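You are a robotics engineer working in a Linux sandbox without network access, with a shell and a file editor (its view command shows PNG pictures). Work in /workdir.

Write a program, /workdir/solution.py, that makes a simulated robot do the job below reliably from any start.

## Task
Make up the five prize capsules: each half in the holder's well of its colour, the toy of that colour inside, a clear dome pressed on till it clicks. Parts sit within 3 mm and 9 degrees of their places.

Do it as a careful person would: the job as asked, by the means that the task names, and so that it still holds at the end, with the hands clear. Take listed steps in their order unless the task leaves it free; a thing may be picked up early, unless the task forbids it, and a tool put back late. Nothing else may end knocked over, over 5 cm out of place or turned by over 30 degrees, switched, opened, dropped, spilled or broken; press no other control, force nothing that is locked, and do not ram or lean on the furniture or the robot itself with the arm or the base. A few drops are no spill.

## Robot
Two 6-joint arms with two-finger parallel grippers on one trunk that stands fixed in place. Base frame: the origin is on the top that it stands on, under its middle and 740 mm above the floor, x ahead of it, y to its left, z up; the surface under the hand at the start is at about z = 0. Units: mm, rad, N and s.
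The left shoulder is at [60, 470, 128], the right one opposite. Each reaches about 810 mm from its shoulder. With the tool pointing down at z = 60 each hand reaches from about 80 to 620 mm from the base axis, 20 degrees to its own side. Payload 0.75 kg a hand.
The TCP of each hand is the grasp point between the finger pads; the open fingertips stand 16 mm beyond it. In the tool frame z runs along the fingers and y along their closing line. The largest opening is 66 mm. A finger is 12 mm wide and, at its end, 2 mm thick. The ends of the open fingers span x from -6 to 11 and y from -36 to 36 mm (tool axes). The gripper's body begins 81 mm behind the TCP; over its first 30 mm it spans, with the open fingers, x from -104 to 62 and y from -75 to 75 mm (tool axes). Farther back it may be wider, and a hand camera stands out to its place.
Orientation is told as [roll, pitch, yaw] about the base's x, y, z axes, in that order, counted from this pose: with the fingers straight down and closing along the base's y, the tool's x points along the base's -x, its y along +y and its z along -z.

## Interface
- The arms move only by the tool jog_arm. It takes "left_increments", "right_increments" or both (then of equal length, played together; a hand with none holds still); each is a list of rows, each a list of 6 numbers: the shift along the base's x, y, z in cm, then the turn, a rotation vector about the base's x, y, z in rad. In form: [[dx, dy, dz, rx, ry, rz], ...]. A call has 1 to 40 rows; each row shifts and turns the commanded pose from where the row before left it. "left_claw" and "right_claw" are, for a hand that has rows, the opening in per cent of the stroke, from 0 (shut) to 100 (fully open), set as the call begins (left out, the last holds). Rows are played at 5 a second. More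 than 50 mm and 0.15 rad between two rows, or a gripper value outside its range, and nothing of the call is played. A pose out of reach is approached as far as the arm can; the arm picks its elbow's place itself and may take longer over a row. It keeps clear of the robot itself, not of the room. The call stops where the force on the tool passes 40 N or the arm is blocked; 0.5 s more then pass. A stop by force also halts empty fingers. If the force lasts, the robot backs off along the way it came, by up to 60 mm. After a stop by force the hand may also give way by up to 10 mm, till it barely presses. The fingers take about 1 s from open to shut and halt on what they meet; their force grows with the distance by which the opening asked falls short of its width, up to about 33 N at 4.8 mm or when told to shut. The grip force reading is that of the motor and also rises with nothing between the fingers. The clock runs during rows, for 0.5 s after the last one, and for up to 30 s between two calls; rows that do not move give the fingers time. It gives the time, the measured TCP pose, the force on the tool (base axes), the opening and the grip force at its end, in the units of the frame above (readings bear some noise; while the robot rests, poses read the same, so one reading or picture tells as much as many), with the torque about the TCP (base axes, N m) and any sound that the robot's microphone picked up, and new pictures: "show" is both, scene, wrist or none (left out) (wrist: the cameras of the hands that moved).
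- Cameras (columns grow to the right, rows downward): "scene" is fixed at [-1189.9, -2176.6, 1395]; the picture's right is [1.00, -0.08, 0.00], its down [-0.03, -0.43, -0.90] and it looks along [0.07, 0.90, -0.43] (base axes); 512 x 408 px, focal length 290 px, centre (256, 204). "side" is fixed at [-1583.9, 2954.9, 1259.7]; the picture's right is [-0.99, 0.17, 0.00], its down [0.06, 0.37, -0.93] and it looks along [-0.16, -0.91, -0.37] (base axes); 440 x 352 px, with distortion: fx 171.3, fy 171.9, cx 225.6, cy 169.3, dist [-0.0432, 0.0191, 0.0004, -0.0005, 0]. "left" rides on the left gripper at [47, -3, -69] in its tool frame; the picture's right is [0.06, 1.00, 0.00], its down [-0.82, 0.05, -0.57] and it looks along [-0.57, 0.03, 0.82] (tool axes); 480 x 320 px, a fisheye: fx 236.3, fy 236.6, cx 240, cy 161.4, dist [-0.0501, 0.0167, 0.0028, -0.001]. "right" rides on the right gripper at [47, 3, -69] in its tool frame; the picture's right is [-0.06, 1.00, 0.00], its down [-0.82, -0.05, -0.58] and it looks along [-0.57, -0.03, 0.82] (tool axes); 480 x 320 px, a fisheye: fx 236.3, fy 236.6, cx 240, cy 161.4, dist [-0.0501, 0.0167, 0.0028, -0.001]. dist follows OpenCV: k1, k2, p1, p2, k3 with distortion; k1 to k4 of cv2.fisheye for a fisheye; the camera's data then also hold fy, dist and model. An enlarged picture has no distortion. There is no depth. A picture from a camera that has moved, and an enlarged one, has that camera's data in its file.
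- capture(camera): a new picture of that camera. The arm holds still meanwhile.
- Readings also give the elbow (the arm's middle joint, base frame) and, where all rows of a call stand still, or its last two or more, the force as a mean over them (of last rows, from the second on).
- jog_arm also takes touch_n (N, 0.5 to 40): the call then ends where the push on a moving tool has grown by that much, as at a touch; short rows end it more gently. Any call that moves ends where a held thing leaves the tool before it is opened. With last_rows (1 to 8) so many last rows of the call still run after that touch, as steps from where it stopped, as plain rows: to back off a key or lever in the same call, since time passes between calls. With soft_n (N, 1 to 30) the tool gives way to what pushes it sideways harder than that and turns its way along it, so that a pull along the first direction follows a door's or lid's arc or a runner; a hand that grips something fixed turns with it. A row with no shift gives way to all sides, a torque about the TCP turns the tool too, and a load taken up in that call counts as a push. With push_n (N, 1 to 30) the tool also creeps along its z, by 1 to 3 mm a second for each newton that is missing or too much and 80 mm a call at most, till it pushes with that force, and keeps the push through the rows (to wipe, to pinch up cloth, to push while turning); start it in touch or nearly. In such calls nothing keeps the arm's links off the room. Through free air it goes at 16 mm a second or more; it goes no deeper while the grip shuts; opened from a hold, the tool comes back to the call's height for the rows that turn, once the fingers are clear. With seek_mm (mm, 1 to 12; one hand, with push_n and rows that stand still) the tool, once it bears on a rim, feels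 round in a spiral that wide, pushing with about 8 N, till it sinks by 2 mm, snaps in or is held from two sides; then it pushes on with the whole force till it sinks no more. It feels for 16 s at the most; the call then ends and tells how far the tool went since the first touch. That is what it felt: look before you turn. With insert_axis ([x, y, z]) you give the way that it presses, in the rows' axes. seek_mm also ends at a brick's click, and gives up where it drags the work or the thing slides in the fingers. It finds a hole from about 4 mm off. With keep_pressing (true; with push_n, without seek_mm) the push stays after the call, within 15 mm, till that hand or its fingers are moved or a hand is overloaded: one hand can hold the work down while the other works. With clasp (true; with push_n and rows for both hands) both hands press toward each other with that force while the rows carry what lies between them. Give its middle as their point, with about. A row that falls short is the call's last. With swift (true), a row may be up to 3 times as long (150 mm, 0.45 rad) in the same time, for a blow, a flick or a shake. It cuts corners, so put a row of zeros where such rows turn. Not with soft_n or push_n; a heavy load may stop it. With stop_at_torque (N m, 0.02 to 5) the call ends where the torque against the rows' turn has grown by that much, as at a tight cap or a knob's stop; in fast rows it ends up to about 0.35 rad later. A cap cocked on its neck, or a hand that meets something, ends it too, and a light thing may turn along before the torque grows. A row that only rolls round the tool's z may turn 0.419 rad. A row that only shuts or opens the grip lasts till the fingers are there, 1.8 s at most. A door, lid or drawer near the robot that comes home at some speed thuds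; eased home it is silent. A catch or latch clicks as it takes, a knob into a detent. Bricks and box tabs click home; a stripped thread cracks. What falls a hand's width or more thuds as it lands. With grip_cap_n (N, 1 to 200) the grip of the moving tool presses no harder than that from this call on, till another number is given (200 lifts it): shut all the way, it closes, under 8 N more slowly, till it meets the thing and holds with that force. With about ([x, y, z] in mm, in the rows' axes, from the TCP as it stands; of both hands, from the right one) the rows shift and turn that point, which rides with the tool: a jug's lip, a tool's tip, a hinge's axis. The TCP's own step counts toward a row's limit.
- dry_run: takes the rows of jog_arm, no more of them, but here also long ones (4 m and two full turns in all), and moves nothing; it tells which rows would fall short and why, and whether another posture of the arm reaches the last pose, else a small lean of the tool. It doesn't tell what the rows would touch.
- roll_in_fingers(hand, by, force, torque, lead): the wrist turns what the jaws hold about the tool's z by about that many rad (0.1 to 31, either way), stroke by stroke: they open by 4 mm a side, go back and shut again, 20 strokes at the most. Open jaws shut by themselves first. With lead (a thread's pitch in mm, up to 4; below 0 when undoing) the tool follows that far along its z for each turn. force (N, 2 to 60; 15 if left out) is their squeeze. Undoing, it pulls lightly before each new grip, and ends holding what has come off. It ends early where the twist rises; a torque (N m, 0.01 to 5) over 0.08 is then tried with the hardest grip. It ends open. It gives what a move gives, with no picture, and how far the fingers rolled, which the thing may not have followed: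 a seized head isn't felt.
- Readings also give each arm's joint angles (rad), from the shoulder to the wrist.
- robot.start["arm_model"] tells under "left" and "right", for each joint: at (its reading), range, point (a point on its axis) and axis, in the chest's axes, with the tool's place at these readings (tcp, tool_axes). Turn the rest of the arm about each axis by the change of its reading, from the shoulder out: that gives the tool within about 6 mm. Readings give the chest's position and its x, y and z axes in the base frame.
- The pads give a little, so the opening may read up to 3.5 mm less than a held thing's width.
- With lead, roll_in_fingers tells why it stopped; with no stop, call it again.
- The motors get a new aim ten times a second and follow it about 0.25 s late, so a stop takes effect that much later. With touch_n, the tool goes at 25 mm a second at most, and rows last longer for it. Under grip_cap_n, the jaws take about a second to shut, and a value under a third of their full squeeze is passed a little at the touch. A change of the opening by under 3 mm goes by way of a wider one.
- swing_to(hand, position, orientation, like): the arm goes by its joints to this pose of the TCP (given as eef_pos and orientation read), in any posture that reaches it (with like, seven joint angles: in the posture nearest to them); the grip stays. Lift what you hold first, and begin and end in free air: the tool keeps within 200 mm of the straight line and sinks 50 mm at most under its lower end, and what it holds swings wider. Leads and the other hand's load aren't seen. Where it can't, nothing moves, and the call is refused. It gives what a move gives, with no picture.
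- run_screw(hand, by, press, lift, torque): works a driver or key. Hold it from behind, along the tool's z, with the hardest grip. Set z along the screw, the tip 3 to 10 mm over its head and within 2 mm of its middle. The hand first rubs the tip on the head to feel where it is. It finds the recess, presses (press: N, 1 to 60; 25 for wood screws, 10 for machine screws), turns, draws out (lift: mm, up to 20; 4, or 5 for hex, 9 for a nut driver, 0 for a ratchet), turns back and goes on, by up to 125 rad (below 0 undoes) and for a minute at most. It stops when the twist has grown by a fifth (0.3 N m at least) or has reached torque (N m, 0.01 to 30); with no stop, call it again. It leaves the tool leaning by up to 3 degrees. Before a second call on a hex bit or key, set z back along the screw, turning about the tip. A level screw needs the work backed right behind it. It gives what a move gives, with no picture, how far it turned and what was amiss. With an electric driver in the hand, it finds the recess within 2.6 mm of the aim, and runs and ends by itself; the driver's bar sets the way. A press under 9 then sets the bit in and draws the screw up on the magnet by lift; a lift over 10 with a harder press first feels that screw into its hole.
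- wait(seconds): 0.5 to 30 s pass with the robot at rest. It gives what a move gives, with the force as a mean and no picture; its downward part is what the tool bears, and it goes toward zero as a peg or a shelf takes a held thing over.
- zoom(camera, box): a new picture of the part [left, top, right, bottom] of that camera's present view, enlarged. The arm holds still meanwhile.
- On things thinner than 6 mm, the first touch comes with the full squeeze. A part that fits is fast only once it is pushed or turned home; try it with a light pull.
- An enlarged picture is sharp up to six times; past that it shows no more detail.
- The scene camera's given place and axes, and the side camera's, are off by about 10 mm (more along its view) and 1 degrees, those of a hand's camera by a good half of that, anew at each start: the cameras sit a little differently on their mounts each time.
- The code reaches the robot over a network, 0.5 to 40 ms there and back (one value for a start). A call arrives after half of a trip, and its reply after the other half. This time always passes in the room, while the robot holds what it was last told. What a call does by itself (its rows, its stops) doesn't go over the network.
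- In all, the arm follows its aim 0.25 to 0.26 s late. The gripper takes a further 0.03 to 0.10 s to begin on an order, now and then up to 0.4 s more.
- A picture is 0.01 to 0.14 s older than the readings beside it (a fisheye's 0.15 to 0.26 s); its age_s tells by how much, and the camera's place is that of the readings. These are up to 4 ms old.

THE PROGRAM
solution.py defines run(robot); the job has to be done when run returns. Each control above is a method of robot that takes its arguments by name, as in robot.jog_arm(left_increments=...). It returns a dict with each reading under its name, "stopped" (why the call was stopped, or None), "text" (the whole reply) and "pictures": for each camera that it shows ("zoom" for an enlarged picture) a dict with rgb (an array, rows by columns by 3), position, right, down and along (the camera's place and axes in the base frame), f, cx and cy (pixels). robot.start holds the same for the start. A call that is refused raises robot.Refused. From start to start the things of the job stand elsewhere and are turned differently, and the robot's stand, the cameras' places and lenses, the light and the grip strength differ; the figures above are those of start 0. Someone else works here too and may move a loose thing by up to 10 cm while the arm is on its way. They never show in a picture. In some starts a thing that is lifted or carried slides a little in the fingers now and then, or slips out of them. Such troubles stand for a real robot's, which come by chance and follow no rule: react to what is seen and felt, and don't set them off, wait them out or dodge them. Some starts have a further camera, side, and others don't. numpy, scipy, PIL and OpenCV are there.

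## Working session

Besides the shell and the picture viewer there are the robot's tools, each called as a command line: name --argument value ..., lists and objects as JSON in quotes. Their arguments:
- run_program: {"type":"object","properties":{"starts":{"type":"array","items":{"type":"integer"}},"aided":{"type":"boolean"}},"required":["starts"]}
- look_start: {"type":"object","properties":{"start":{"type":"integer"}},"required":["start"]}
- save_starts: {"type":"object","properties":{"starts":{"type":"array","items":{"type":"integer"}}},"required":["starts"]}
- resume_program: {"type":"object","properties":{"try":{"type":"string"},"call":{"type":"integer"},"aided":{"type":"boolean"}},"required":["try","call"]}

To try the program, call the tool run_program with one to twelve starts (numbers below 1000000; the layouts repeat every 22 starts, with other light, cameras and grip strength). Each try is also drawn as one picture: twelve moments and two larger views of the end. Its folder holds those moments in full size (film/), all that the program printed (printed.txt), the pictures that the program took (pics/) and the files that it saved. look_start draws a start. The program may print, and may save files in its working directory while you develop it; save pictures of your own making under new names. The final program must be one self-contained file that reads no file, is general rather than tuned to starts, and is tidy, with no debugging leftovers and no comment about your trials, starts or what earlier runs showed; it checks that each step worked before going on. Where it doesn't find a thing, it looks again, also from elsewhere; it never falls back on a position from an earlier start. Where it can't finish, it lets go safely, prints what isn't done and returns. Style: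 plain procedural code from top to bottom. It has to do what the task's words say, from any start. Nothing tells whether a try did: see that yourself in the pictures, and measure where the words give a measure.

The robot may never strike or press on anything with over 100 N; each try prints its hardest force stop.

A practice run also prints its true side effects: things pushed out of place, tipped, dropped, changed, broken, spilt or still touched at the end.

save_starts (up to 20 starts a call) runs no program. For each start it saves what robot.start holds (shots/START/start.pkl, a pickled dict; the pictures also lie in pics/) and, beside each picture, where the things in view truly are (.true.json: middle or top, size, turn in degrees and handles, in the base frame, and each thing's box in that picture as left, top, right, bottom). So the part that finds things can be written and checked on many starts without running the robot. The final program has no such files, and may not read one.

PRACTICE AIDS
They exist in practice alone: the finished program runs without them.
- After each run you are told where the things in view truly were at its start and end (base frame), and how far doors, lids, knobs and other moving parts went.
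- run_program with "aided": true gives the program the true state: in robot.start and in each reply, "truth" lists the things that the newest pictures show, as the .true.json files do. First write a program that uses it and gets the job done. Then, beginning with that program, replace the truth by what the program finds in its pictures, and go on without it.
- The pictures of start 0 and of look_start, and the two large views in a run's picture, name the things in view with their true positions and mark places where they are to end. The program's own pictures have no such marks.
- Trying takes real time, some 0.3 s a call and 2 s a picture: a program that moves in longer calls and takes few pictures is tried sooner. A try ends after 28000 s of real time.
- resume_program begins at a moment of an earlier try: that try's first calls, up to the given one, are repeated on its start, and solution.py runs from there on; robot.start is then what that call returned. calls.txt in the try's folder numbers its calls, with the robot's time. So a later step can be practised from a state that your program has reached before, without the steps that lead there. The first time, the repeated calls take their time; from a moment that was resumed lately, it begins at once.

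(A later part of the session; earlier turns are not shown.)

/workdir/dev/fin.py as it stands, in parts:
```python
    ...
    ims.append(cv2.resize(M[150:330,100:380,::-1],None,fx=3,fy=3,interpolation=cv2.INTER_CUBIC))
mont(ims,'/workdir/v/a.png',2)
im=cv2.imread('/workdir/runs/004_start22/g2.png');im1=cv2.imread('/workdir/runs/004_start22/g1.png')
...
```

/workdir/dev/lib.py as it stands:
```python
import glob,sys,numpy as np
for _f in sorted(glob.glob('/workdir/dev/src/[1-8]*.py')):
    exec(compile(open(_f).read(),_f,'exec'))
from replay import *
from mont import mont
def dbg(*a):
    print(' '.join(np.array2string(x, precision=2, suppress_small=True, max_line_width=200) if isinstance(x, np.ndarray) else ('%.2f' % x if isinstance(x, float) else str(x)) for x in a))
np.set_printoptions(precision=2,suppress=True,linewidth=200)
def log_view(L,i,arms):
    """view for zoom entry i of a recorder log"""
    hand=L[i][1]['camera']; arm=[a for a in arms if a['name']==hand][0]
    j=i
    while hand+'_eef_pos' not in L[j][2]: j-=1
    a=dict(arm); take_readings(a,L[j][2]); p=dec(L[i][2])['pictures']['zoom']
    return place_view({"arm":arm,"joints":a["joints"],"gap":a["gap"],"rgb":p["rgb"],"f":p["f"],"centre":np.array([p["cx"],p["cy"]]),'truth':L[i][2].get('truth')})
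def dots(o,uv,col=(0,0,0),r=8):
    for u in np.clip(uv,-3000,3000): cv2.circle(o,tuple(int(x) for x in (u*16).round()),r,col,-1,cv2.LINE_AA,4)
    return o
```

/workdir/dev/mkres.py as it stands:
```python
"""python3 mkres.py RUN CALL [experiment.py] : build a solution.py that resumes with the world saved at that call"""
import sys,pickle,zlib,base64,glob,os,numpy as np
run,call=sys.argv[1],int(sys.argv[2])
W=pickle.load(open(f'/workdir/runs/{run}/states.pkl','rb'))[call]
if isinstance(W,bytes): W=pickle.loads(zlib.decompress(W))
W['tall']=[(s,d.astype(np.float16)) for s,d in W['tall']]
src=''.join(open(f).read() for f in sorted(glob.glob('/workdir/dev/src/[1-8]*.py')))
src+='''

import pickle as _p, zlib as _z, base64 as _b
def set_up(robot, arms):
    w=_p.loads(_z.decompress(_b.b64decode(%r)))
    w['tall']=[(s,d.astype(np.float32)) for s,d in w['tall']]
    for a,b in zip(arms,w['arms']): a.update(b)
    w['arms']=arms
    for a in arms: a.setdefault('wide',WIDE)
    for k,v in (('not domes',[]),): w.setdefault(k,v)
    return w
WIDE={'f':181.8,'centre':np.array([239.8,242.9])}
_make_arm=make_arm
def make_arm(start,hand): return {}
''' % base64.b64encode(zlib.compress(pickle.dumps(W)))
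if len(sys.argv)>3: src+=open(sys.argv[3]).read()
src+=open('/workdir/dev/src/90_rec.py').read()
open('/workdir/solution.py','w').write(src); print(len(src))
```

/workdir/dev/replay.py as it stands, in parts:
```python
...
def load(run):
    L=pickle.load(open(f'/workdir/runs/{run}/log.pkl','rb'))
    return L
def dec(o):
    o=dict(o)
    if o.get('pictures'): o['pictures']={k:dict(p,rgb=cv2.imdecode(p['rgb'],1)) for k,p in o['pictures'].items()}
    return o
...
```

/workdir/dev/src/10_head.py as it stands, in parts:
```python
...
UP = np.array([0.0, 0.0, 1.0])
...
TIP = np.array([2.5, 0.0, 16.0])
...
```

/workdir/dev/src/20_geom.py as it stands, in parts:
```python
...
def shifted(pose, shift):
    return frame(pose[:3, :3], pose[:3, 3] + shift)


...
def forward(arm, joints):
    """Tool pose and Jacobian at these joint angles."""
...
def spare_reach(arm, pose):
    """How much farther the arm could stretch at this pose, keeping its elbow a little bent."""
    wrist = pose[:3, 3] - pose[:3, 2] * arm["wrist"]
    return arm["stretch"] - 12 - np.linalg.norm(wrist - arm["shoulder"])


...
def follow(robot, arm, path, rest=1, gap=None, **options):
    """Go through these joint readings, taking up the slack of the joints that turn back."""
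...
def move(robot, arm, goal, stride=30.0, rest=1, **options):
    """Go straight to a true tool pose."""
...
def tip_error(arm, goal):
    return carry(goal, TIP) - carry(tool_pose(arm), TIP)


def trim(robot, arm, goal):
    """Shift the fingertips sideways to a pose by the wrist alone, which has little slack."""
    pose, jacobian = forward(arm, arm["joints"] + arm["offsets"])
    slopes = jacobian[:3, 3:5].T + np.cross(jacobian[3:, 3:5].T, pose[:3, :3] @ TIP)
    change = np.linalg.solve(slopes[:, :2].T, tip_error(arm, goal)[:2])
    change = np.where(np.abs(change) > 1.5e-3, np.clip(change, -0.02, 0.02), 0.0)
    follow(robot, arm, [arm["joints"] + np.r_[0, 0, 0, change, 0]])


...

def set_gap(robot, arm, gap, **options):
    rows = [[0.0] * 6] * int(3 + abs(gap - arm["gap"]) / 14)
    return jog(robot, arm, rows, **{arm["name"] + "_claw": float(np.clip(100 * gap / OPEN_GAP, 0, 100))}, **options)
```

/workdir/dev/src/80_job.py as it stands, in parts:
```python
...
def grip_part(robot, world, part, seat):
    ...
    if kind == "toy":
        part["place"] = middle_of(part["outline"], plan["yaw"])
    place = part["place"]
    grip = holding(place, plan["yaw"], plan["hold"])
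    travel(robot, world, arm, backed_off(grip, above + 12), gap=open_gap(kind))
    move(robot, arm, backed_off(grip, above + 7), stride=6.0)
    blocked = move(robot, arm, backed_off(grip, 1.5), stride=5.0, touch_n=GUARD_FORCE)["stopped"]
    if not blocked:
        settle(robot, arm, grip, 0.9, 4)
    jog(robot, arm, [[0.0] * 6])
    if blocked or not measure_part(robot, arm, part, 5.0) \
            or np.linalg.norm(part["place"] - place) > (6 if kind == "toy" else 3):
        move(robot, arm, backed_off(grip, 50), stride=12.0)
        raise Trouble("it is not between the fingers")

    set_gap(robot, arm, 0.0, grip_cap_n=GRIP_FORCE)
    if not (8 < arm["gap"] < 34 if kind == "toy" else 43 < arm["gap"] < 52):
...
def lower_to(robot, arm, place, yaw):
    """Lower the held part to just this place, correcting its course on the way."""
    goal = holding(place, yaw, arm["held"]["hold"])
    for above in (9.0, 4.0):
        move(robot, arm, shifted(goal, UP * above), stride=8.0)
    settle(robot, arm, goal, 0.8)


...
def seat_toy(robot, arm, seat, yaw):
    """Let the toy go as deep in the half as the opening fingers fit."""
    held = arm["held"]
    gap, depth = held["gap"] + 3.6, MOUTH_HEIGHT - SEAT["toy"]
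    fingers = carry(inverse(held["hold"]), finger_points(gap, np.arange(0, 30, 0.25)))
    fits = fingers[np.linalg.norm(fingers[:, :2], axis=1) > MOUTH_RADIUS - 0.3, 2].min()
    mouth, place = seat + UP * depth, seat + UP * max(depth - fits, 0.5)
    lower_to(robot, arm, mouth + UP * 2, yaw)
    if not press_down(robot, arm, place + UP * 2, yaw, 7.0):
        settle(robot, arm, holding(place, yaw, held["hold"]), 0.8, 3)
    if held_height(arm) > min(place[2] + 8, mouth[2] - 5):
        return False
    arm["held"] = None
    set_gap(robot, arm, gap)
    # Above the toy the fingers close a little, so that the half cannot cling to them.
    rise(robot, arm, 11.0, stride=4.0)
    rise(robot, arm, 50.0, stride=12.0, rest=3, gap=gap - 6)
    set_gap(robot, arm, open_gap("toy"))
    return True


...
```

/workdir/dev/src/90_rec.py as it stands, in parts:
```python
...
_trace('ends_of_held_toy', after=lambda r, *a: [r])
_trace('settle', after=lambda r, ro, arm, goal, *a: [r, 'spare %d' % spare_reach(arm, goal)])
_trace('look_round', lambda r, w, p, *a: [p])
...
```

```bash
cd /workdir; ls shots/0 shots/0/pics start0/pics; cat shots/0/pics/000_left.true.json | head -c 2500; echo; cat runs/008_start22/calls.txt | tail -5
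```

```text
shots/0:
pics
start.pkl

shots/0/pics:
000_left.json
000_left.png
000_left.true.json
000_right.json
000_right.png
000_right.true.json
000_scene.json
000_scene.png
000_scene.true.json
000_side.json
000_side.png
000_side.true.json

start0/pics:
000_left.json
000_left.png
000_right.json
000_right.png
000_scene.json
000_scene.png
000_side.json
000_side.png
{"time_s": 0.0, "things": [{"name": "capsule holder", "centre": [317.0, 51.0, 14.0], "size": [340.0, 90.0, 27.0], "yaw": -91.0, "tilt": 0, "foot_top_z": [0.0, 27.0], "box": [81, 38, 290, 126]}, {"name": "capsule half", "centre": [414.0, -278.0, 16.0], "size": [49.0, 49.0, 32.0], "yaw": -11.0, "tilt": 0, "foot_top_z": [0.0, 32.0], "box": [44, 110, 63, 133]}, {"name": "toy car", "centre": [476.0, 255.0, 9.0], "size": [29.0, 16.0, 18.0], "yaw": -117.0, "tilt": 0, "foot_top_z": [0.0, 18.0], "box": [279, 167, 294, 181]}, {"name": "capsule half", "centre": [442.0, -43.0, 16.0], "size": [49.0, 49.0, 32.0], "yaw": 50.0, "tilt": 0, "foot_top_z": [0.0, 32.0]}, {"name": "toy duck", "centre": [259.0, -158.0, 11.0], "size": [30.0, 18.0, 22.0], "yaw": 98.0, "tilt": 0, "foot_top_z": [0.0, 23.0], "box": [75, 44, 89, 57]}, {"name": "capsule half", "centre": [490.0, 66.0, 16.0], "size": [49.0, 49.0, 32.0], "yaw": -153.0, "tilt": 0, "foot_top_z": [0.0, 32.0], "box": [171, 157, 198, 185]}, {"name": "toy frog", "centre": [409.0, 38.0, 9.0], "size": [23.0, 22.0, 18.0], "yaw": -46.0, "tilt": 0, "foot_top_z": [0.0, 18.0], "box": [170, 119, 178, 132]}, {"name": "capsule half", "centre": [300.0, 426.0, 16.0], "size": [49.0, 49.0, 32.0], "yaw": -7.0, "tilt": 0, "foot_top_z": [0.0, 32.0], "box": [382, 85, 412, 119]}, {"name": "toy die", "centre": [527.0, 149.0, 10.0], "size": [19.0, 19.0, 19.0], "yaw": 111.0, "tilt": 0, "foot_top_z": [0.0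, 19.0], "box": [220, 184, 233, 198]}, {"name": "capsule half", "centre": [225.0, 303.0, 16.0], "size": [49.0, 49.0, 32.0], "yaw": -10.0, "tilt": 0, "foot_top_z": [0.0, 32.0], "box": [323, 22, 362, 59]}, {"name": "toy pig", "centre": [280.0, -208.0, 10.0], "size": [27.0, 16.0, 20.0], "yaw": 96.0, "tilt": 0, "foot_top_z": [0.0, 21.0], "box": [61, 57, 73, 69]}, {"name": "capsule dome", "centre": [319.0, -293.0, 13.0], "size": [49.0, 49.0, 26.0], "yaw": 67.0, "tilt": 0, "foot_top_z": [0.0, 26.0], "box": [35, 69, 58, 96]}, {"name": "capsule dome", "centre": [531.0, -104.0, 13.0], "size": [49.0, 49.0, 26.0], "yaw": 146.0, "tilt": 0, "foot_top_z": [0.0, 26.0]}, {"name": "capsule dome", "centre": [495.0, -186.0, 13.0], "size": [49.0, 49.0, 26.0], "yaw": -22.0, "tilt": 0, "foot_top_z": [0.0, 26.0]}, {"name": "capsule dome", "centre": [438.0, 458.0, 13.0], "size": [49.0, 49.0, 26.0], "yaw": -170.0, "tilt": 0, "foot_top_z": [0.0, 26.0]}, {"name": "capsule dome", "centre": [474.0, 316.0, 13.0], "size": [49.0, 49.0, 26.0], "yaw": -80.0, "tilt": 0, "foot_top_z": 
728 959.9 s jog_arm
729 959.9 s zoom
730 961.0 s jog_arm
731 962.4 s jog_arm
732 964.9 s jog_arm
```

View /workdir/start0/pics/000_left.png

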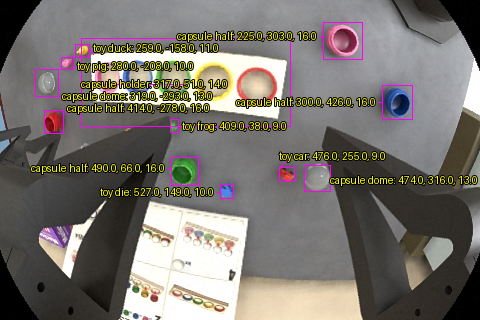

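```bash
cd /workdir/dev; python3 - <<'E'
s=open('src/20_geom.py').read()
a=s.index('def trim('); b=s.index('def set_gap(')
s=s[:a]+'''def trim(robot, arm, error):
    """Shift the fingertips sideways by the wrist alone, which has little slack."""
    pose, jacobian = forward(arm, arm["joints"] + arm["offsets"])
    slopes = jacobian[:3, 3:5].T + np.cross(jacobian[3:, 3:5].T, pose[:3, :3] @ TIP)
    change = 0.75 * np.linalg.solve(slopes[:, :2].T, error[:2])
    change = np.where(np.abs(change) > 2e-3, np.clip(change, -0.02, 0.02), 0.0)
    follow(robot, arm, [arm["joints"] + np.r_[0, 0, 0, change, 0]])


def settle(robot, arm, goal, tolerance=0.9, tries=7):
    """Creep up on a pose until the fingertips are within a tolerance that widens with each try."""
    for attempt in range(tries):
        error = tip_error(arm, goal)
        if abs(error[2]) > 2 + 0.3 * attempt or np.linalg.norm(error[:2]) > 3.5:
            move(robot, arm, shifted(goal, UP * (1.0 if error[2] < 0 else 0.0)), stride=6.0, rest=2)
        elif np.linalg.norm(error[:2]) > tolerance + 0.1 * attempt:
            trim(robot, arm, error)
        else:
            return


'''+s[b:]
open('src/20_geom.py','w').write(s)
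s=open('src/90_rec.py').read()
s=s.replace("[r, 'spare %d' % spare_reach(arm, goal)]","[tip_error(arm, goal), 'spare %d' % spare_reach(arm, goal)]")
open('src/90_rec.py','w').write(s)
s=open('src/80_job.py').read()
s=s.replace("settle(robot, arm, goal, 0.8)","settle(robot, arm, goal)").replace("settle(robot, arm, grip, 0.9, 4)","settle(robot, arm, grip, 1.0, 4)").replace('held["hold"]), 0.8, 3)','held["hold"]), 1.0, 3)')
open('src/80_job.py','w').write(s)
E
python3 mkres.py 008_start22 243
```

```text
166965
```

resume_program --try "008_start22" --call 243 --aided true

```text
start 22: the program ran to its end; ended at 823 s after 398 calls; force stops 0; side effects: none; picture: runs/014_start22/film.png
truly, at the start (base frame, mm): capsule holder middle [317.0, 51.0, 14.0], turned -91.0 degrees; capsule half middle [414.0, -278.0, 16.0], turned -11.0 degrees; toy car middle [476.0, 255.0, 9.0], turned -117.0 degrees; capsule half middle [442.0, -43.0, 16.0], turned 50.0 degrees; toy duck middle [259.0, -158.0, 11.0], turned 98.0 degrees; capsule half middle [490.0, 66.0, 16.0], turned -153.0 degrees; toy frog middle [409.0, 38.0, 9.0], turned -46.0 degrees; capsule half middle [300.0, 426.0, 16.0], turned -7.0 degrees; toy die middle [527.0, 149.0, 10.0], turned 111.0 degrees; capsule half middle [225.0, 303.0, 16.0], turned -10.0 degrees; toy pig middle [280.0, -208.0, 10.0], turned 96.0 degrees; capsule dome middle [319.0, -293.0, 13.0], turned 67.0 degrees; capsule dome middle [531.0, -104.0, 13.0], turned 146.0 degrees; capsule dome middle [495.0, -186.0, 13.0], turned -22.0 degrees; capsule dome middle [438.0, 458.0, 13.0], turned -170.0 degrees; capsule dome middle [474.0, 316.0, 13.0], turned -80.0 degrees
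truly, at the end (base frame, mm): capsule holder middle [317.0, 51.0, 14.0], turned -91.0 degrees; capsule half middle [320.0, 184.0, 28.0], turned 60.0 degrees; capsule half middle [319.0, 117.0, 28.0], turned 69.0 degrees; toy duck middle [321.0, 115.0, 27.0], turned 147.0 degrees; capsule half middle [318.0, 51.0, 28.0], turned -170.0 degrees; toy frog middle [319.0, 52.0, 25.0], turned 31.0 degrees; capsule half middle [316.0, -14.0, 28.0], turned -59.0 degrees; toy die middle [316.0, -14.0, 26.0], turned 117.0 degrees; capsule half middle [314.0, -82.0, 28.0], turned -34.0 degrees; toy pig middle [313.0, -80.0, 26.0], turned 59.0 degrees; capsule dome middle [314.0, -82.0, 51.0], turned 90.0 degrees; capsule dome middle [318.0, 52.0, 51.0], turned 172.0 degrees; capsule dome middle [316.0, -14.0, 51.0], turned 6.0 degrees; capsule dome middle [320.0, 184.0, 51.0], turned 145.0 degrees; capsule dome middle [319.0, 117.0, 51.0], turned -111.0 degrees
green toy it slipped out of the fingers
green toy it slipped out of the fingers
green toy it slipped out of the fingers
green toy the fingers missed it
[['half', 'toy', 'dome'], ['half', 'toy', 'dome'], ['half', 'toy', 'dome'], ['half', 'toy', 'dome'], ['half', 'toy', 'dome']]
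```

```bash
cd /workdir/dev; cat ../runs/014_start22/dbg.txt | cut -c1-230
```

```text
[0] set_up -> P[322.8,47.6,0.]tilt0.0 ([-3.1,-0.7,0.2,7.9,-1.1,0.1] [-0.2,-0.1,-0.,-0.7,-0.7,2.4]) ([50.7,-6.5,-65.2] [52.6,4.4,-79.]) ([116.5,114.5,114.5] [139.5,121.5,112.5]) (7 7)  
 ((toy green [416.,41.]) (dome 0.04 [165.,390.]) (dome 0.12 [444.,459.]) (toy blue [532.,146.]) (toy red [479.,254.]) (dome 0.11 [480.,315.]) (dome 0.12 [534.,-108.]) (toy pink [284.,-210.]) (toy yellow [264.,-161.]) (dome 0.04 [9
[0] fit_part ========= toy red t=313
[0] plan_grip -> [479.3,254.1,0.] left lean 0.00 twist -0.60 True 0.60
[3] measure_part -> True [481.4,253.2,0.] (( car [476.,255.,9.] -117.00 0))
[3] plan_grip -> [481.4,253.2,0.] left lean 0.00 twist -1.56 True 0.78
[8] settle -> [0.6,-0.3,2.3] spare 109
[10] measure_part -> True [481.,252.7,0.] (( car [476.,255.,9.] -117.00 0))
[12] ends_of_held_toy -> [-12.7,14.]
[13] grip_part -> left True {kind=toy colour=red hold=P[1.8,0.,25.8]tilt0.3 gap=15.20 ends=[-12.7,14.]}
[16] ends_of_held_toy -> [-12.3,13.9]
[16] measure_held -> True P[1.7,-0.,25.8]tilt0.3
[17] fit_round -> 0.55 P[325.3,181.,12.]tilt0.0 d [-0.4,1.4,0.]
[17] see_seat -> [-0.4,1.4,0.]
[22] settle -> [0.8,0.5,1.2] spare 174
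[22] lower_to -> [-0.8,-0.5,-1.2]
[23] press_down -> 7.00 P[324.3,181.7,24.3]tilt0.3 [325.3,181.,25.8]
[24] settle -> [0.8,-0.6,1.3] spare 181
[29] floor_detail -> 0.40
[29] fit_round -> 0.55 P[325.6,180.6,11.6]tilt0.5 d [0.3,-0.4,-0.4]
[29] is_seated -> True [325.3,181.,16.] ((half [320.,184.,28.] 61.00 0) ( car [320.,183.,25.] -50.00 0))
[29] fit_part -> True
[29] fit_part ========= toy yellow t=0
[29] plan_grip -> [263.5,-160.9,0.] right lean 0.00 twist 0.40 False 8.40
[34] measure_part -> True [263.2,-160.8,0.] ((duck [259.,-158.,11.] 98.00 0))
[34] plan_grip -> [263.2,-160.8,0.] right lean 0.00 twist 0.60 False 8.35
[38] settle -> [-0.,-0.6,0.2] spare 208
[40] measure_part -> True [263.5,-158.8,0.] ((duck [259.,-158.,11.] 98.00 0))
[42] ends_of_held_toy -> [-13.3,15.7]
[43] grip_part -> right False {kind=toy colour=yellow hold=P[2.4,0.,27.2]tilt0.4 gap=14.40 ends=[-13.3,15.7]}
[43] put_down
[47] ends_of_held_toy -> [-13.,16.2]
[47] measure_held -> True P[2.,-0.,27.2]tilt0.4
[49]    ! stopped in row 4 (right hand): the force on the tool changed by as much as was asked; the commanded pose now lies on the row's lin | heard None
[49] press_down -> 7.00 P[189.7,-26.5,-0.2]tilt0.6 [190.,-25.,0.]
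[52] fit_part -> False
[52] fit_part ========= toy yellow t=380
[52] plan_grip -> [190.,-25.,0.] left lean 0.00 twist 0.00 True 0.00
[57] measure_part -> True [191.1,-29.2,0.] ((duck [184.,-25.,11.] 81.00 0))
[57] plan_grip -> [191.1,-29.2,0.] left lean 0.00 twist -0.84 True 1.78
[64] settle -> [-0.5,1.1,1.9] spare 66
[66] measure_part -> True [191.4,-31.1,0.] ((duck [184.,-25.,11.] 81.00 0))
[68] ends_of_held_toy -> [-10.1,14.6]
[69] grip_part -> left True {kind=toy colour=yellow hold=P[2.6,0.,27.3]tilt0.4 gap=13.70 ends=[-10.1,14.6]}
[72] ends_of_held_toy -> [-10.,14.2]
[72] measure_held -> True P[2.7,0.,27.3]tilt0.4
[73] fit_round -> 0.47 P[324.2,114.,11.2]tilt0.0 d [0.,0.4,-0.8]
[73] see_seat -> [0.,0.4,-0.8]
[80] settle -> [-0.9,-0.3,-1.1] spare 126
[80] lower_to -> [0.9,0.3,1.1]
[81] press_down -> 7.00 P[323.8,115.1,21.6]tilt0.3 [324.2,114.,21.2]
[82] settle -> [0.6,-0.4,-0.1] spare 133
[87] floor_detail -> 0.47
[87] fit_round -> 0.60 P[324.4,114.2,11.6]tilt0.9 d [0.2,0.2,0.4]
[87] is_seated -> True [324.2,114.,15.2] ((half [319.,117.,28.] 68.00 0) (duck [321.,116.,27.] 145.00 0))
[87] fit_part -> True
[87] fit_part ========= toy green t=0
[87] plan_grip -> [416.,41.5,0.] left lean 0.00 twist 0.00 True 1.06
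[90] measure_part -> True [414.2,38.,0.] ((frog [409.,38.,9.] -46.00 0))
[90] plan_grip -> [414.2,38.,0.] left lean 0.00 twist 1.80 True 2.89
[97] settle -> [-0.3,-2.,2.7] spare 25
[99] measure_part -> True [412.5,33.5,0.] ((frog [409.,38.,9.] -46.00 0))
[101] ends_of_held_toy -> [-12.5,5.6]
[102]    ! stopped in row 3 (left hand): the held thing left the tool; the commanded pose is now the measured one | heard None
[102] fit_part TROUBLE it slipped out of the fingers
[102] fit_part ========= toy green t=448
[102] look_round [130.,375.,0.]
[105] look_round [300.,375.,0.]
[107] look_round [470.,375.,0.]
[109] look_round [470.,225.,0.]
[111] plan_grip -> [407.2,45.6,0.] left lean 0.00 twist -0.40 True 4.42
[114] measure_part -> True [410.2,40.8,0.] ((frog [405.,41.,9.] -34.00 0))
[114] plan_grip -> [410.2,40.8,0.] left lean 0.00 twist -1.20 True 3.31
[118] settle -> [-0.4,0.6,-1.8] spare 28
[120] measure_part -> True [411.9,41.7,0.] ((frog [405.,41.,9.] -34.00 0))
[122] ends_of_held_toy -> [-11.1,7.3]
[123]    ! stopped in row 3 (left hand): the held thing left the tool; the commanded pose is now the measured one | heard None
[123] fit_part TROUBLE it slipped out of the fingers
[123] fit_part ========= toy green t=476
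[123] look_round [130.,375.,0.]
[126] look_round [300.,375.,0.]
[128] look_round [470.,375.,0.]
[130] look_round [470.,225.,0.]
[132] plan_grip -> [405.1,47.8,0.] left lean 0.00 twist -0.40 True 4.40
[135] measure_part -> True [408.9,42.8,0.] ((frog [403.,44.,9.] -26.00 0))
[135] plan_grip -> [408.9,42.8,0.] left lean 0.00 twist -1.26 True 3.69
[140] settle -> [-0.3,0.1,-0.7] spare 31
[142] measure_part -> True [410.4,44.1,0.] ((frog [403.,44.,9.] -26.00 0))
[144] ends_of_held_toy -> [-10.8,7.3]
[145]    ! stopped in row 3 (left hand): the held thing left the tool; the commanded pose is now the measured one | heard None
[145] fit_part TROUBLE it slipped out of the fingers
[145] fit_part ========= toy green t=504
[145] look_round [130.,375.,0.]
[148] look_round [300.,375.,0.]
[150] look_round [470.,375.,0.]
[152] look_round [470.,225.,0.]
[154] plan_grip -> [401.6,50.7,0.] left lean 0.00 twist -1.40 True 5.40
[157] measure_part -> True [404.6,44.3,0.] ((frog [398.,47.,9.] -30.00 0))
[157] plan_grip -> [404.6,44.3,0.] left lean 0.00 twist -1.20 True 5.92
[165] settle -> [-0.3,0.8,-0.5] spare 35
[167] measure_part -> True [405.8,47.,0.] ((frog [398.,47.,9.] -30.00 0))
[170] fit_part TROUBLE the fingers missed it
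[170] fit_part ========= toy green t=539
[170] plan_grip -> [405.8,47.,0.] left lean 0.00 twist -1.32 True 11.04
[173] measure_part -> True [403.6,44.8,0.] ((frog [397.,48.,9.] -26.00 0))
[173] plan_grip -> [403.6,44.8,0.] left lean 0.00 twist -1.14 True 9.81
[179] settle -> [-0.7,-0.4,2.3] spare 37
[181] measure_part -> True [404.7,48.2,0.] ((frog [397.,48.,9.] -26.00 0))
[183] ends_of_held_toy -> [-11.6,6.5]
[184] grip_part -> left True {kind=toy colour=green hold=P[3.1,0.,21.2]tilt0.7 gap=21.10 ends=[-11.6,6.5]}
[187] ends_of_held_toy -> [-11.4,6.5]
[187] measure_held -> True P[3.,-0.,21.2]tilt0.7
[188] fit_round -> 0.48 P[323.8,48.4,11.6]tilt0.0 d [1.,0.8,-0.4]
[188] see_seat -> [1.,0.8,-0.4]
[196] settle -> [-0.7,0.4,-0.7] spare 76
[196] lower_to -> [0.7,-0.4,0.7]
[197] press_down -> 7.00 P[324.,49.,31.6]tilt0.1 [323.8,48.4,34.1]
[197] settle -> [-0.2,-0.6,0.5] spare 79
[202] floor_detail -> 0.48
[202] fit_round -> 0.51 P[323.6,48.1,11.6]tilt0.5 d [-0.2,-0.3,0.]
[202] is_seated -> True [323.8,48.4,15.6] ((half [318.,51.,28.] -169.00 0) (frog [319.,52.,25.] 32.00 0))
[202] fit_part -> True
[202] fit_part ========= toy blue t=0
[202] plan_grip -> [532.3,146.,0.] left lean 0.07 twist 0.00 True 3.57
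[205] measure_part -> True [534.3,146.3,0.] (( die [527.,149.,10.] 111.00 0))
[205] plan_grip -> [534.3,146.3,0.] left lean 0.07 twist -0.60 True 4.99
[209] settle -> [-0.5,0.1,-0.5] spare 20
[211] measure_part -> True [534.6,145.,0.] (( die [527.,149.,10.] 111.00 0))
[213] ends_of_held_toy -> [-11.6,14.2]
[214] grip_part -> left True {kind=toy colour=blue hold=P[4.3,0.,29.4]tilt4.7 gap=18.10 ends=[-11.6,14.2]}
[217] ends_of_held_toy -> [-11.7,14.1]
[217] measure_held -> True P[4.4,-0.,29.4]tilt4.7
[218] fit_round -> 0.55 P[322.1,-17.2,11.2]tilt0.0 d [0.8,1.2,-0.8]
[218] see_seat -> [0.8,1.2,-0.8]
[223] settle -> [-0.2,0.8,-1.7] spare 35
[223] lower_to -> [0.2,-0.9,1.7]
[224] press_down -> 7.00 P[322.,-17.4,29.2]tilt0.7 [322.1,-17.2,23.8]
[226] settle -> [-0.5,0.7,0.9] spare 40
[231] floor_detail -> 0.32
[231] fit_round -> 0.53 P[321.7,-16.9,10.8]tilt2.3 d [-0.4,0.3,-0.4]
[231] is_seated -> True [322.1,-17.2,15.2] ((half [316.,-14.,28.] -59.00 0) ( die [316.,-14.,26.] 118.00 0))
[231] fit_part -> True
[231] fit_part ========= toy pink t=0
[231] plan_grip -> [283.7,-210.1,0.] right lean 0.00 twist 0.00 True 0.00
[236] measure_part -> True [283.5,-209.8,0.] (( pig [280.,-208.,10.] 96.00 0))
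[236] plan_grip -> [283.5,-209.8,0.] right lean 0.00 twist 0.78 True 0.40
[239] settle -> [0.9,0.1,-0.6] spare 234
[241] measure_part -> True [283.9,-209.2,0.] (( pig [280.,-208.,10.] 96.00 0))
[243] ends_of_held_toy -> [-11.6,13.9]
[244] grip_part -> right True {kind=toy colour=pink hold=P[1.2,0.,28.2]tilt0.1 gap=14.40 ends=[-11.6,13.9]}
[247] ends_of_held_toy -> [-11.4,13.9]
[247] measure_held -> True P[1.1,-0.,28.2]tilt0.1
[248] fit_round -> 0.50 P[318.4,-83.4,11.2]tilt0.0 d [-1.4,1.,-0.8]
[248] see_seat -> [-1.4,1.,-0.8]
[252] settle -> [-0.2,-0.6,-2.3] spare 105
[252] lower_to -> [0.2,0.7,2.3]
[253] press_down -> 7.00 P[316.3,-85.9,18.6]tilt0.4 [318.4,-83.4,22.3]
[254] settle -> [0.1,-0.2,2.] spare 111
[259] floor_detail -> 0.43
[259] fit_round -> 0.59 P[319.7,-83.8,11.]tilt0.6 d [1.3,-0.5,-0.2]
[259] is_seated -> True [318.4,-83.4,15.2] ((half [315.,-81.,28.] -34.00 0) ( pig [314.,-80.,26.] 59.00 0))
[259] fit_part -> True
[259] fit_part ========= dome red t=0
[259] plan_grip -> [444.,462.,0.] left lean 0.00 twist 0.00 True 0.00
[264] fit_round -> 0.47 P[441.2,456.6,2.4]tilt0.0 d [-5.8,-2.4,2.4]
[264] measure_part -> True [441.2,456.6,0.] ((dome [438.,458.,13.] -170.00 0))
[264] plan_grip -> [441.2,456.6,0.] left lean 0.00 twist 0.00 True 0.00
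[268] settle -> [0.8,0.5,-0.4] spare 198
[270] fit_round -> 0.45 P[442.,456.8,2.4]tilt0.0 d [0.8,0.2,2.4]
[270] measure_part -> True [442.,456.8,0.] ((dome [438.,458.,13.] -170.00 0))
[272] grip_part -> left True {kind=dome colour=None hold=P[0.5,0.,21.]tilt0.4 gap=47.70}
[275] fit_round -> 0.41 P[400.1,179.1,58.3]tilt3.2 d [1.1,0.5,1.6]
[275] fit_round -> 0.56 P[399.1,179.4,59.7]tilt0.8 d [0.1,0.8,3.]
[275] measure_held -> True P[1.,0.6,18.]tilt0.7
[276] fit_round -> 0.59 P[324.9,181.2,11.4]tilt0.0 d [-0.8,1.6,-0.6]
[276] see_seat -> [-0.8,1.6,-0.6]
[282] settle -> [-0.,0.1,2.4] spare 175
[282] lower_to -> [0.,-0.1,-2.4]
[283]    ! stopped in row 6 (left hand): the force on the tool changed by as much as was asked; the commanded pose now lies on the row's line | heard snap
[283] press_down -> 8.00 P[325.6,181.2,38.6]tilt0.6 [324.9,181.2,17.4]
[283] settle -> [-0.6,-0.,-1.2] spare 178
[287] floor_detail -> 0.31
[287] fit_round -> 0.53 P[325.,181.2,39.]tilt1.7 d [0.1,-0.,1.6]
[287] is_seated -> True [324.9,181.2,37.4] ((half [320.,184.,28.] 60.00 0) ( car [320.,184.,25.] -51.00 0) (dome [320.,184.,51.] 145.00 0))
[287] fit_part -> True
[287] fit_part ========= dome yellow t=0
[287] plan_grip -> [480.,312.,0.] left lean 0.00 twist 0.00 True 0.03
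[290] fit_round -> 0.47 P[479.2,314.2,1.8]tilt0.0 d [-3.8,-0.8,1.8]
[290] measure_part -> True [479.2,314.2,0.] ((dome [474.,316.,13.] -80.00 0))
[290] plan_grip -> [479.2,314.2,0.] left lean 0.00 twist 0.00 True 0.03
[294] settle -> [0.4,-0.3,0.9] spare 134
[296] fit_round -> 0.56 P[479.4,314.8,2.2]tilt0.0 d [0.2,0.6,2.2]
[296] measure_part -> True [479.4,314.8,0.] ((dome [474.,316.,13.] -80.00 0))
[298] grip_part -> left True {kind=dome colour=None hold=P[1.7,0.,19.1]tilt0.2 gap=47.70}
[301] fit_round -> 0.50 P[369.4,87.7,79.3]tilt2.1 d [0.5,0.3,1.6]
[301] fit_round -> 0.53 P[369.3,87.9,79.7]tilt1.2 d [0.4,0.5,2.]
[301] measure_held -> True P[1.8,0.6,17.1]tilt0.3
[302] fit_round -> 0.46 P[324.4,114.4,11.4]tilt0.0 d [0.2,0.8,-0.6]
[302] see_seat -> [0.2,0.8,-0.6]
[307] settle -> [0.,-0.6,2.3] spare 127
[307] lower_to -> [-0.,0.6,-2.3]
[308]    ! stopped in row 4 (left hand): the force on the tool changed by as much as was asked; the commanded pose now lies on the row's line | heard None
[308] press_down -> 8.00 P[323.9,115.3,39.6]tilt0.5 [324.4,114.4,17.4]
[309]    ! stopped in row 7 (left hand): the force on the tool changed by as much as was asked; the commanded pose now lies on the row's line | heard snap
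[309] press_down -> 13.00 P[325.1,113.8,37.6]tilt1.0 [324.4,114.4,4.9]
[309] settle -> [-0.7,0.6,-0.2] spare 130
[313] floor_detail -> 0.35
[313] fit_round -> 0.52 P[324.6,114.,38.4]tilt1.3 d [0.2,-0.4,1.]
[313] is_seated -> True [324.4,114.4,37.4] ((half [319.,117.,28.] 69.00 0) (duck [321.,115.,27.] 147.00 0) (dome [319.,117.,51.] -111.00 0))
[313] fit_part -> True
[313] fit_part ========= dome green t=0
[313] plan_grip -> [534.,-108.,0.] right lean 0.21 twist 0.00 True 5.08
[318] fit_round -> 0.56 P[536.,-107.8,0.4]tilt0.0 d [-1.,-2.8,0.4]
[318] measure_part -> True [536.,-107.8,0.] ((dome [531.,-104.,13.] 146.00 0))
[318] plan_grip -> [536.,-107.8,0.] right lean 0.21 twist 0.00 True 5.23
[322] settle -> [0.6,-0.2,1.] spare 30
[324] fit_round -> 0.58 P[535.6,-107.6,0.8]tilt0.0 d [-0.4,0.2,0.8]
[324] measure_part -> True [535.6,-107.6,0.] ((dome [531.,-104.,13.] 146.00 0))
[326] grip_part -> right True {kind=dome colour=None hold=P[5.1,0.,20.1]tilt12.0 gap=48.10}
[329] fit_round -> 0.50 P[373.4,50.7,85.8]tilt0.7 d [0.3,0.4,0.3]
[329] fit_round -> 0.50 P[373.4,50.7,85.8]tilt0.7 d [0.3,0.4,0.3]
[329] measure_held -> True P[4.5,-0.1,19.9]tilt12.0
[330] fit_round -> 0.64 P[322.8,49.,11.2]tilt0.0 d [0.,1.4,-0.8]
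[330] see_seat -> [0.,1.4,-0.8]
[337] settle -> [-0.2,-0.8,-0.2] spare 36
[337] lower_to -> [0.2,0.8,0.2]
[338]    ! stopped in row 8 (right hand): the force on the tool changed by as much as was asked; the commanded pose now lies on the row's lin | heard snap
[338] press_down -> 8.00 P[322.4,47.1,40.1]tilt0.4 [322.8,49.,17.2]
[339] settle -> [-0.2,0.4,-0.7] spare 39
[343] floor_detail -> 0.34
[343] fit_round -> 0.59 P[322.6,48.7,38.2]tilt0.5 d [-0.2,-0.3,1.]
[343] is_seated -> True [322.8,49.,37.2] ((half [318.,51.,28.] -170.00 0) (frog [319.,52.,25.] 31.00 0) (dome [318.,52.,51.] 172.00 0))
[343] fit_part -> True
[343] fit_part ========= dome blue t=0
[343] plan_grip -> [504.,-189.,0.] right lean 0.00 twist 0.00 True 0.00
[346] fit_round -> 0.49 P[498.8,-189.4,0.]tilt0.0 d [-2.2,-0.4,0.]
[346] measure_part -> True [498.8,-189.4,0.] ((dome [495.,-186.,13.] -22.00 0))
[346] plan_grip -> [498.8,-189.4,0.] right lean 0.00 twist 0.00 True 0.00
[351] settle -> [-0.3,0.5,-0.2] spare 62
[353] fit_round -> 0.55 P[499.2,-189.2,0.6]tilt0.0 d [0.4,0.2,0.6]
[353] measure_part -> True [499.2,-189.2,0.] ((dome [495.,-186.,13.] -22.00 0))
[355] grip_part -> right True {kind=dome colour=None hold=P[1.7,0.,22.]tilt0.3 gap=48.10}
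[358] fit_round -> 0.53 P[372.3,-15.1,81.4]tilt0.8 d [-0.1,0.,1.]
[358] fit_round -> 0.53 P[372.3,-15.1,81.4]tilt0.8 d [-0.1,0.,1.]
[358] measure_held -> True P[1.7,0.1,21.]tilt0.7
[359] fit_round -> 0.60 P[320.5,-16.6,10.8]tilt0.0 d [-0.8,1.8,-1.2]
[359] see_seat -> [-0.8,1.8,-1.2]
[363] settle -> [0.,0.3,1.1] spare 50
[363] lower_to -> [-0.,-0.3,-1.1]
[364]    ! stopped in row 5 (right hand): the force on the tool changed by as much as was asked; the commanded pose now lies on the row's lin | heard snap
[364] press_down -> 8.00 P[320.7,-16.9,38.1]tilt0.1 [320.5,-16.6,16.8]
[364] settle -> [-0.3,0.4,-1.3] spare 52
[368] floor_detail -> 0.24
[368] fit_round -> 0.54 P[320.4,-16.8,39.2]tilt4.3 d [-0.1,-0.2,2.4]
[368] is_seated -> True [320.5,-16.6,36.8] ((half [316.,-14.,28.] -59.00 0) ( die [316.,-14.,26.] 117.00 0) (dome [316.,-14.,51.] 6.00 0))
[368] fit_part -> True
[368] fit_part ========= dome pink t=0
[368] plan_grip -> [324.,-291.,0.] right lean 0.00 twist 0.00 True 0.00
[371] fit_round -> 0.50 P[323.,-295.8,-0.4]tilt0.0 d [-4.,-1.8,-0.4]
[371] measure_part -> True [323.,-295.8,-0.] ((dome [319.,-293.,13.] 67.00 0))
[371] plan_grip -> [323.,-295.8,-0.] right lean 0.00 twist 0.00 True 0.00
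[376] settle -> [0.9,0.8,1.4] spare 262
[378] fit_round -> 0.55 P[323.,-296.,0.]tilt0.0 d [0.,-0.2,0.]
[378] measure_part -> True [323.,-296.,0.] ((dome [319.,-293.,13.] 67.00 0))
[380] grip_part -> right True {kind=dome colour=None hold=P[1.2,0.,19.4]tilt0.3 gap=47.40}
[383] fit_round -> 0.56 P[392.9,-83.4,70.3]tilt1.0 d [-0.1,-0.4,0.4]
[383] fit_round -> 0.56 P[392.9,-83.4,70.3]tilt1.0 d [-0.1,-0.4,0.4]
[383] measure_held -> True P[1.5,-0.1,19.]tilt1.0
[384] fit_round -> 0.63 P[319.,-83.8,11.2]tilt0.0 d [-0.8,0.6,-0.8]
[384] see_seat -> [-0.8,0.6,-0.8]
[390] settle -> [0.3,-0.6,-0.3] spare 110
[390] lower_to -> [-0.2,0.6,0.3]
[391]    ! stopped in row 8 (right hand): the force on the tool changed by as much as was asked; the commanded pose now lies on the row's lin | heard snap
[391] press_down -> 8.00 P[319.1,-84.6,38.6]tilt0.3 [319.,-83.8,17.2]
[391] settle -> [-0.1,0.8,-1.4] spare 112
[395] floor_detail -> 0.34
[395] fit_round -> 0.56 P[318.7,-84.4,38.4]tilt2.3 d [-0.3,-0.6,1.2]
[395] is_seated -> True [319.,-83.8,37.2] ((half [314.,-82.,28.] -34.00 0) ( pig [313.,-80.,26.] 59.00 0) (dome [314.,-82.,51.] 90.00 0))
[395] fit_part -> True
[398] real 578.25 cpu 27.14
```

View /workdir/runs/014_start22/film.png

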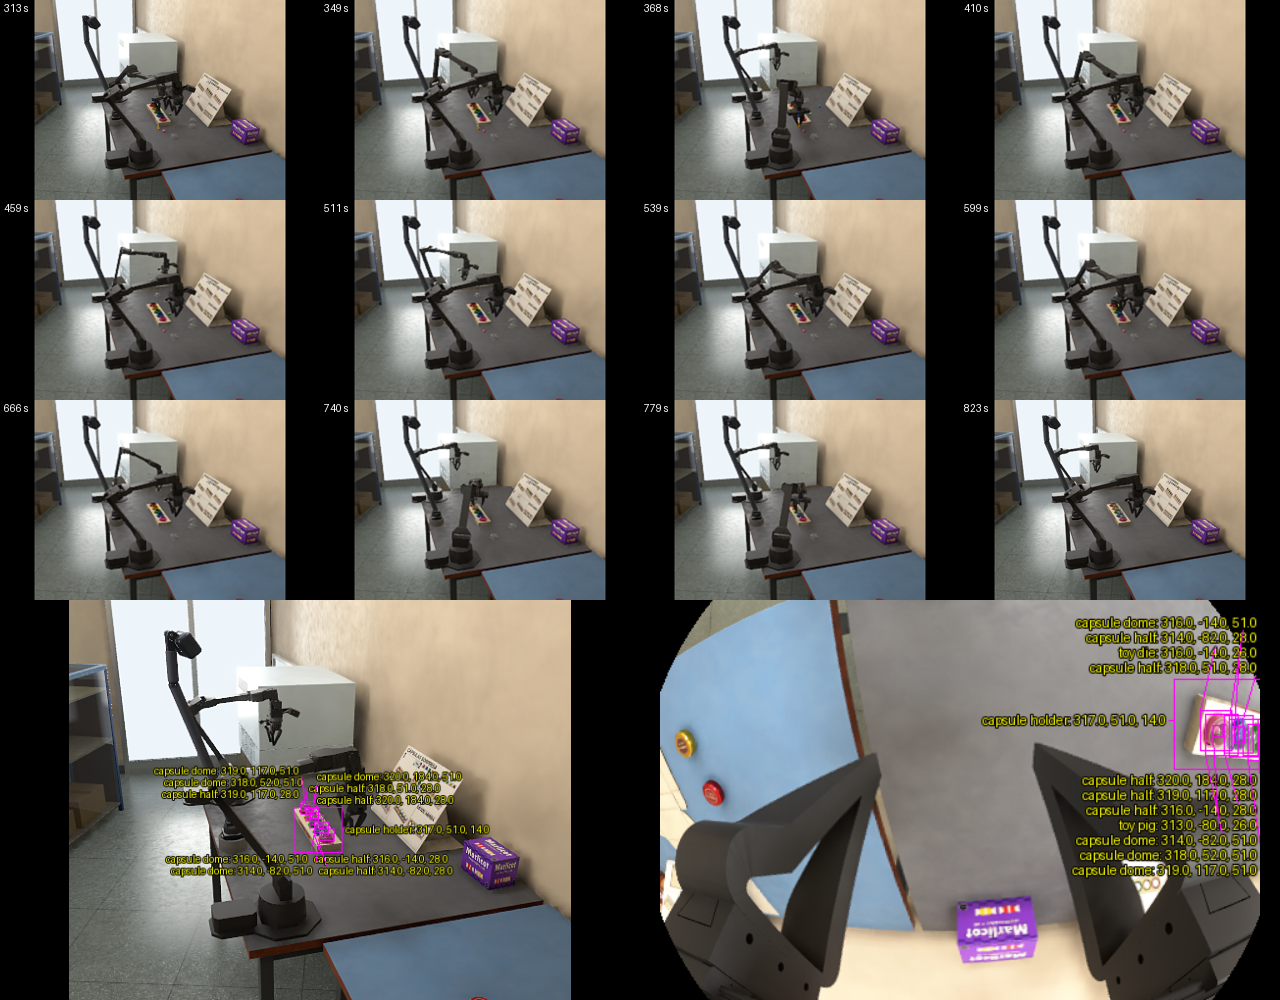

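```bash
cd /workdir/dev; cat mont.py replay.py | head -50; cat > t20.py <<'E'
exec(open('lib.py').read())
L=load('014_start22')
ims=[]
for i in (90,99,101,114,120,122,135,142,144,157,167,173,181,183,187,202):
    o=dec(L[i][2]); im=o['pictures']['zoom']['rgb'].copy()
    j=i
    while 'left_finger_gap' not in L[j][2]: j-=1
    cv2.putText(im,'%d gap %.1f'%(i,L[j][2]['left_finger_gap']),(5,25),0,.9,(255,255,0),2)
    ims.append(cv2.resize(im,(320,320)))
cv2.imwrite('/workdir/v/a.png',np.vstack([np.hstack(ims[k:k+4]) for k in range(0,16,4)])[...,::-1])
for i in (100,102,121,123,143,145,168,182,184): print(i,L[i][2].get('left_finger_gap'),L[i][2].get('left_grip_force'),L[i][2].get('left_wrist_force'))
for i in (99,101,120,122,142,144,167,181,183): print(i,[ (t['centre'],t['yaw'],t['tilt'],t['size']) for t in L[i][2]['truth'] if 'frog' in t['name']])
E
python3 t20.py
```

```text
import sys,cv2,numpy as np
def mont(files,out,cols=4,scale=1.0,label=True):
    ims=[cv2.imread(f) if isinstance(f,str) else f for f in files]
    H=max(i.shape[0] for i in ims);W=max(i.shape[1] for i in ims)
    o=[]
    for f,i in zip(files,ims):
        b=np.zeros((H,W,3),np.uint8);b[:i.shape[0],:i.shape[1]]=i
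        if scale!=1:b=cv2.resize(b,None,fx=scale,fy=scale,interpolation=cv2.INTER_CUBIC if scale>1 else cv2.INTER_AREA)
        if label and isinstance(f,str): cv2.putText(b,f.split('/')[-1][:-4],(3,15),0,.5,(0,255,255),1)
        o.append(b)
    while len(o)%cols:o.append(o[0]*0)
    cv2.imwrite(out,np.vstack([np.hstack(o[i:i+cols]) for i in range(0,len(o),cols)]))
if __name__=='__main__':
    mont(sys.argv[4:],sys.argv[1],int(sys.argv[2]),float(sys.argv[3]))
import pickle,cv2,numpy as np,sys
class Done(Exception): pass
def load(run):
    L=pickle.load(open(f'/workdir/runs/{run}/log.pkl','rb'))
    return L
def dec(o):
    o=dict(o)
    if o.get('pictures'): o['pictures']={k:dict(p,rgb=cv2.imdecode(p['rgb'],1)) for k,p in o['pictures'].items()}
    return o
class Fake:
    class Refused(Exception): pass
    def __init__(s,run):
        s.L=load(run);s.i=0;s.start=dec(s.L[0][2]);s.log=[s.L[0]]
    def __getattr__(s,name):
        def call(**kw):
            s.i+=1
            if s.i>=len(s.L) or s.L[s.i][0]!=name: raise Done(s.i)
            s.log.append(s.L[s.i])
            return dec(s.L[s.i][2])
        return call
100 15.5 13.9 [-1.9, 2.5, 5.2]
102 0.0 25.9 [1.4, -3.1, 0.7]
121 10.4 11.8 [-1.7, 3.4, 5.8]
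123 0.0 25.7 [1.9, -2.9, 0.7]
143 17.0 15.0 [-1.8, 2.2, 7.9]
145 0.0 20.1 [-1.0, 1.6, 0.8]
168 0.0 26.0 [3.5, -5.6, 1.2]
182 21.1 16.1 [1.4, -1.6, 2.8]
184 21.1 15.9 [0.4, 0.2, -2.8]
99 [([409.0, 38.0, 9.0], -46.0, 0, [23.0, 22.0, 18.0])]
101 [([409.0, 38.0, 9.0], -37.0, 5, [23.0, 22.0, 18.0])]
120 [([405.0, 41.0, 9.0], -34.0, 0, [23.0, 22.0, 18.0])]
122 [([405.0, 41.0, 9.0], -29.0, 4, [23.0, 22.0, 18.0])]
142 [([403.0, 44.0, 9.0], -26.0, 0, [23.0, 22.0, 18.0])]
144 [([402.0, 44.0, 9.0], -27.0, 3, [23.0, 22.0, 18.0])]
167 [([398.0, 47.0, 9.0], -30.0, 0, [23.0, 22.0, 18.0])]
181 [([397.0, 48.0, 9.0], -26.0, 0, [23.0, 22.0, 18.0])]
183 [([400.0, 45.0, 9.0], -26.0, 1, [23.0, 22.0, 18.0])]
```

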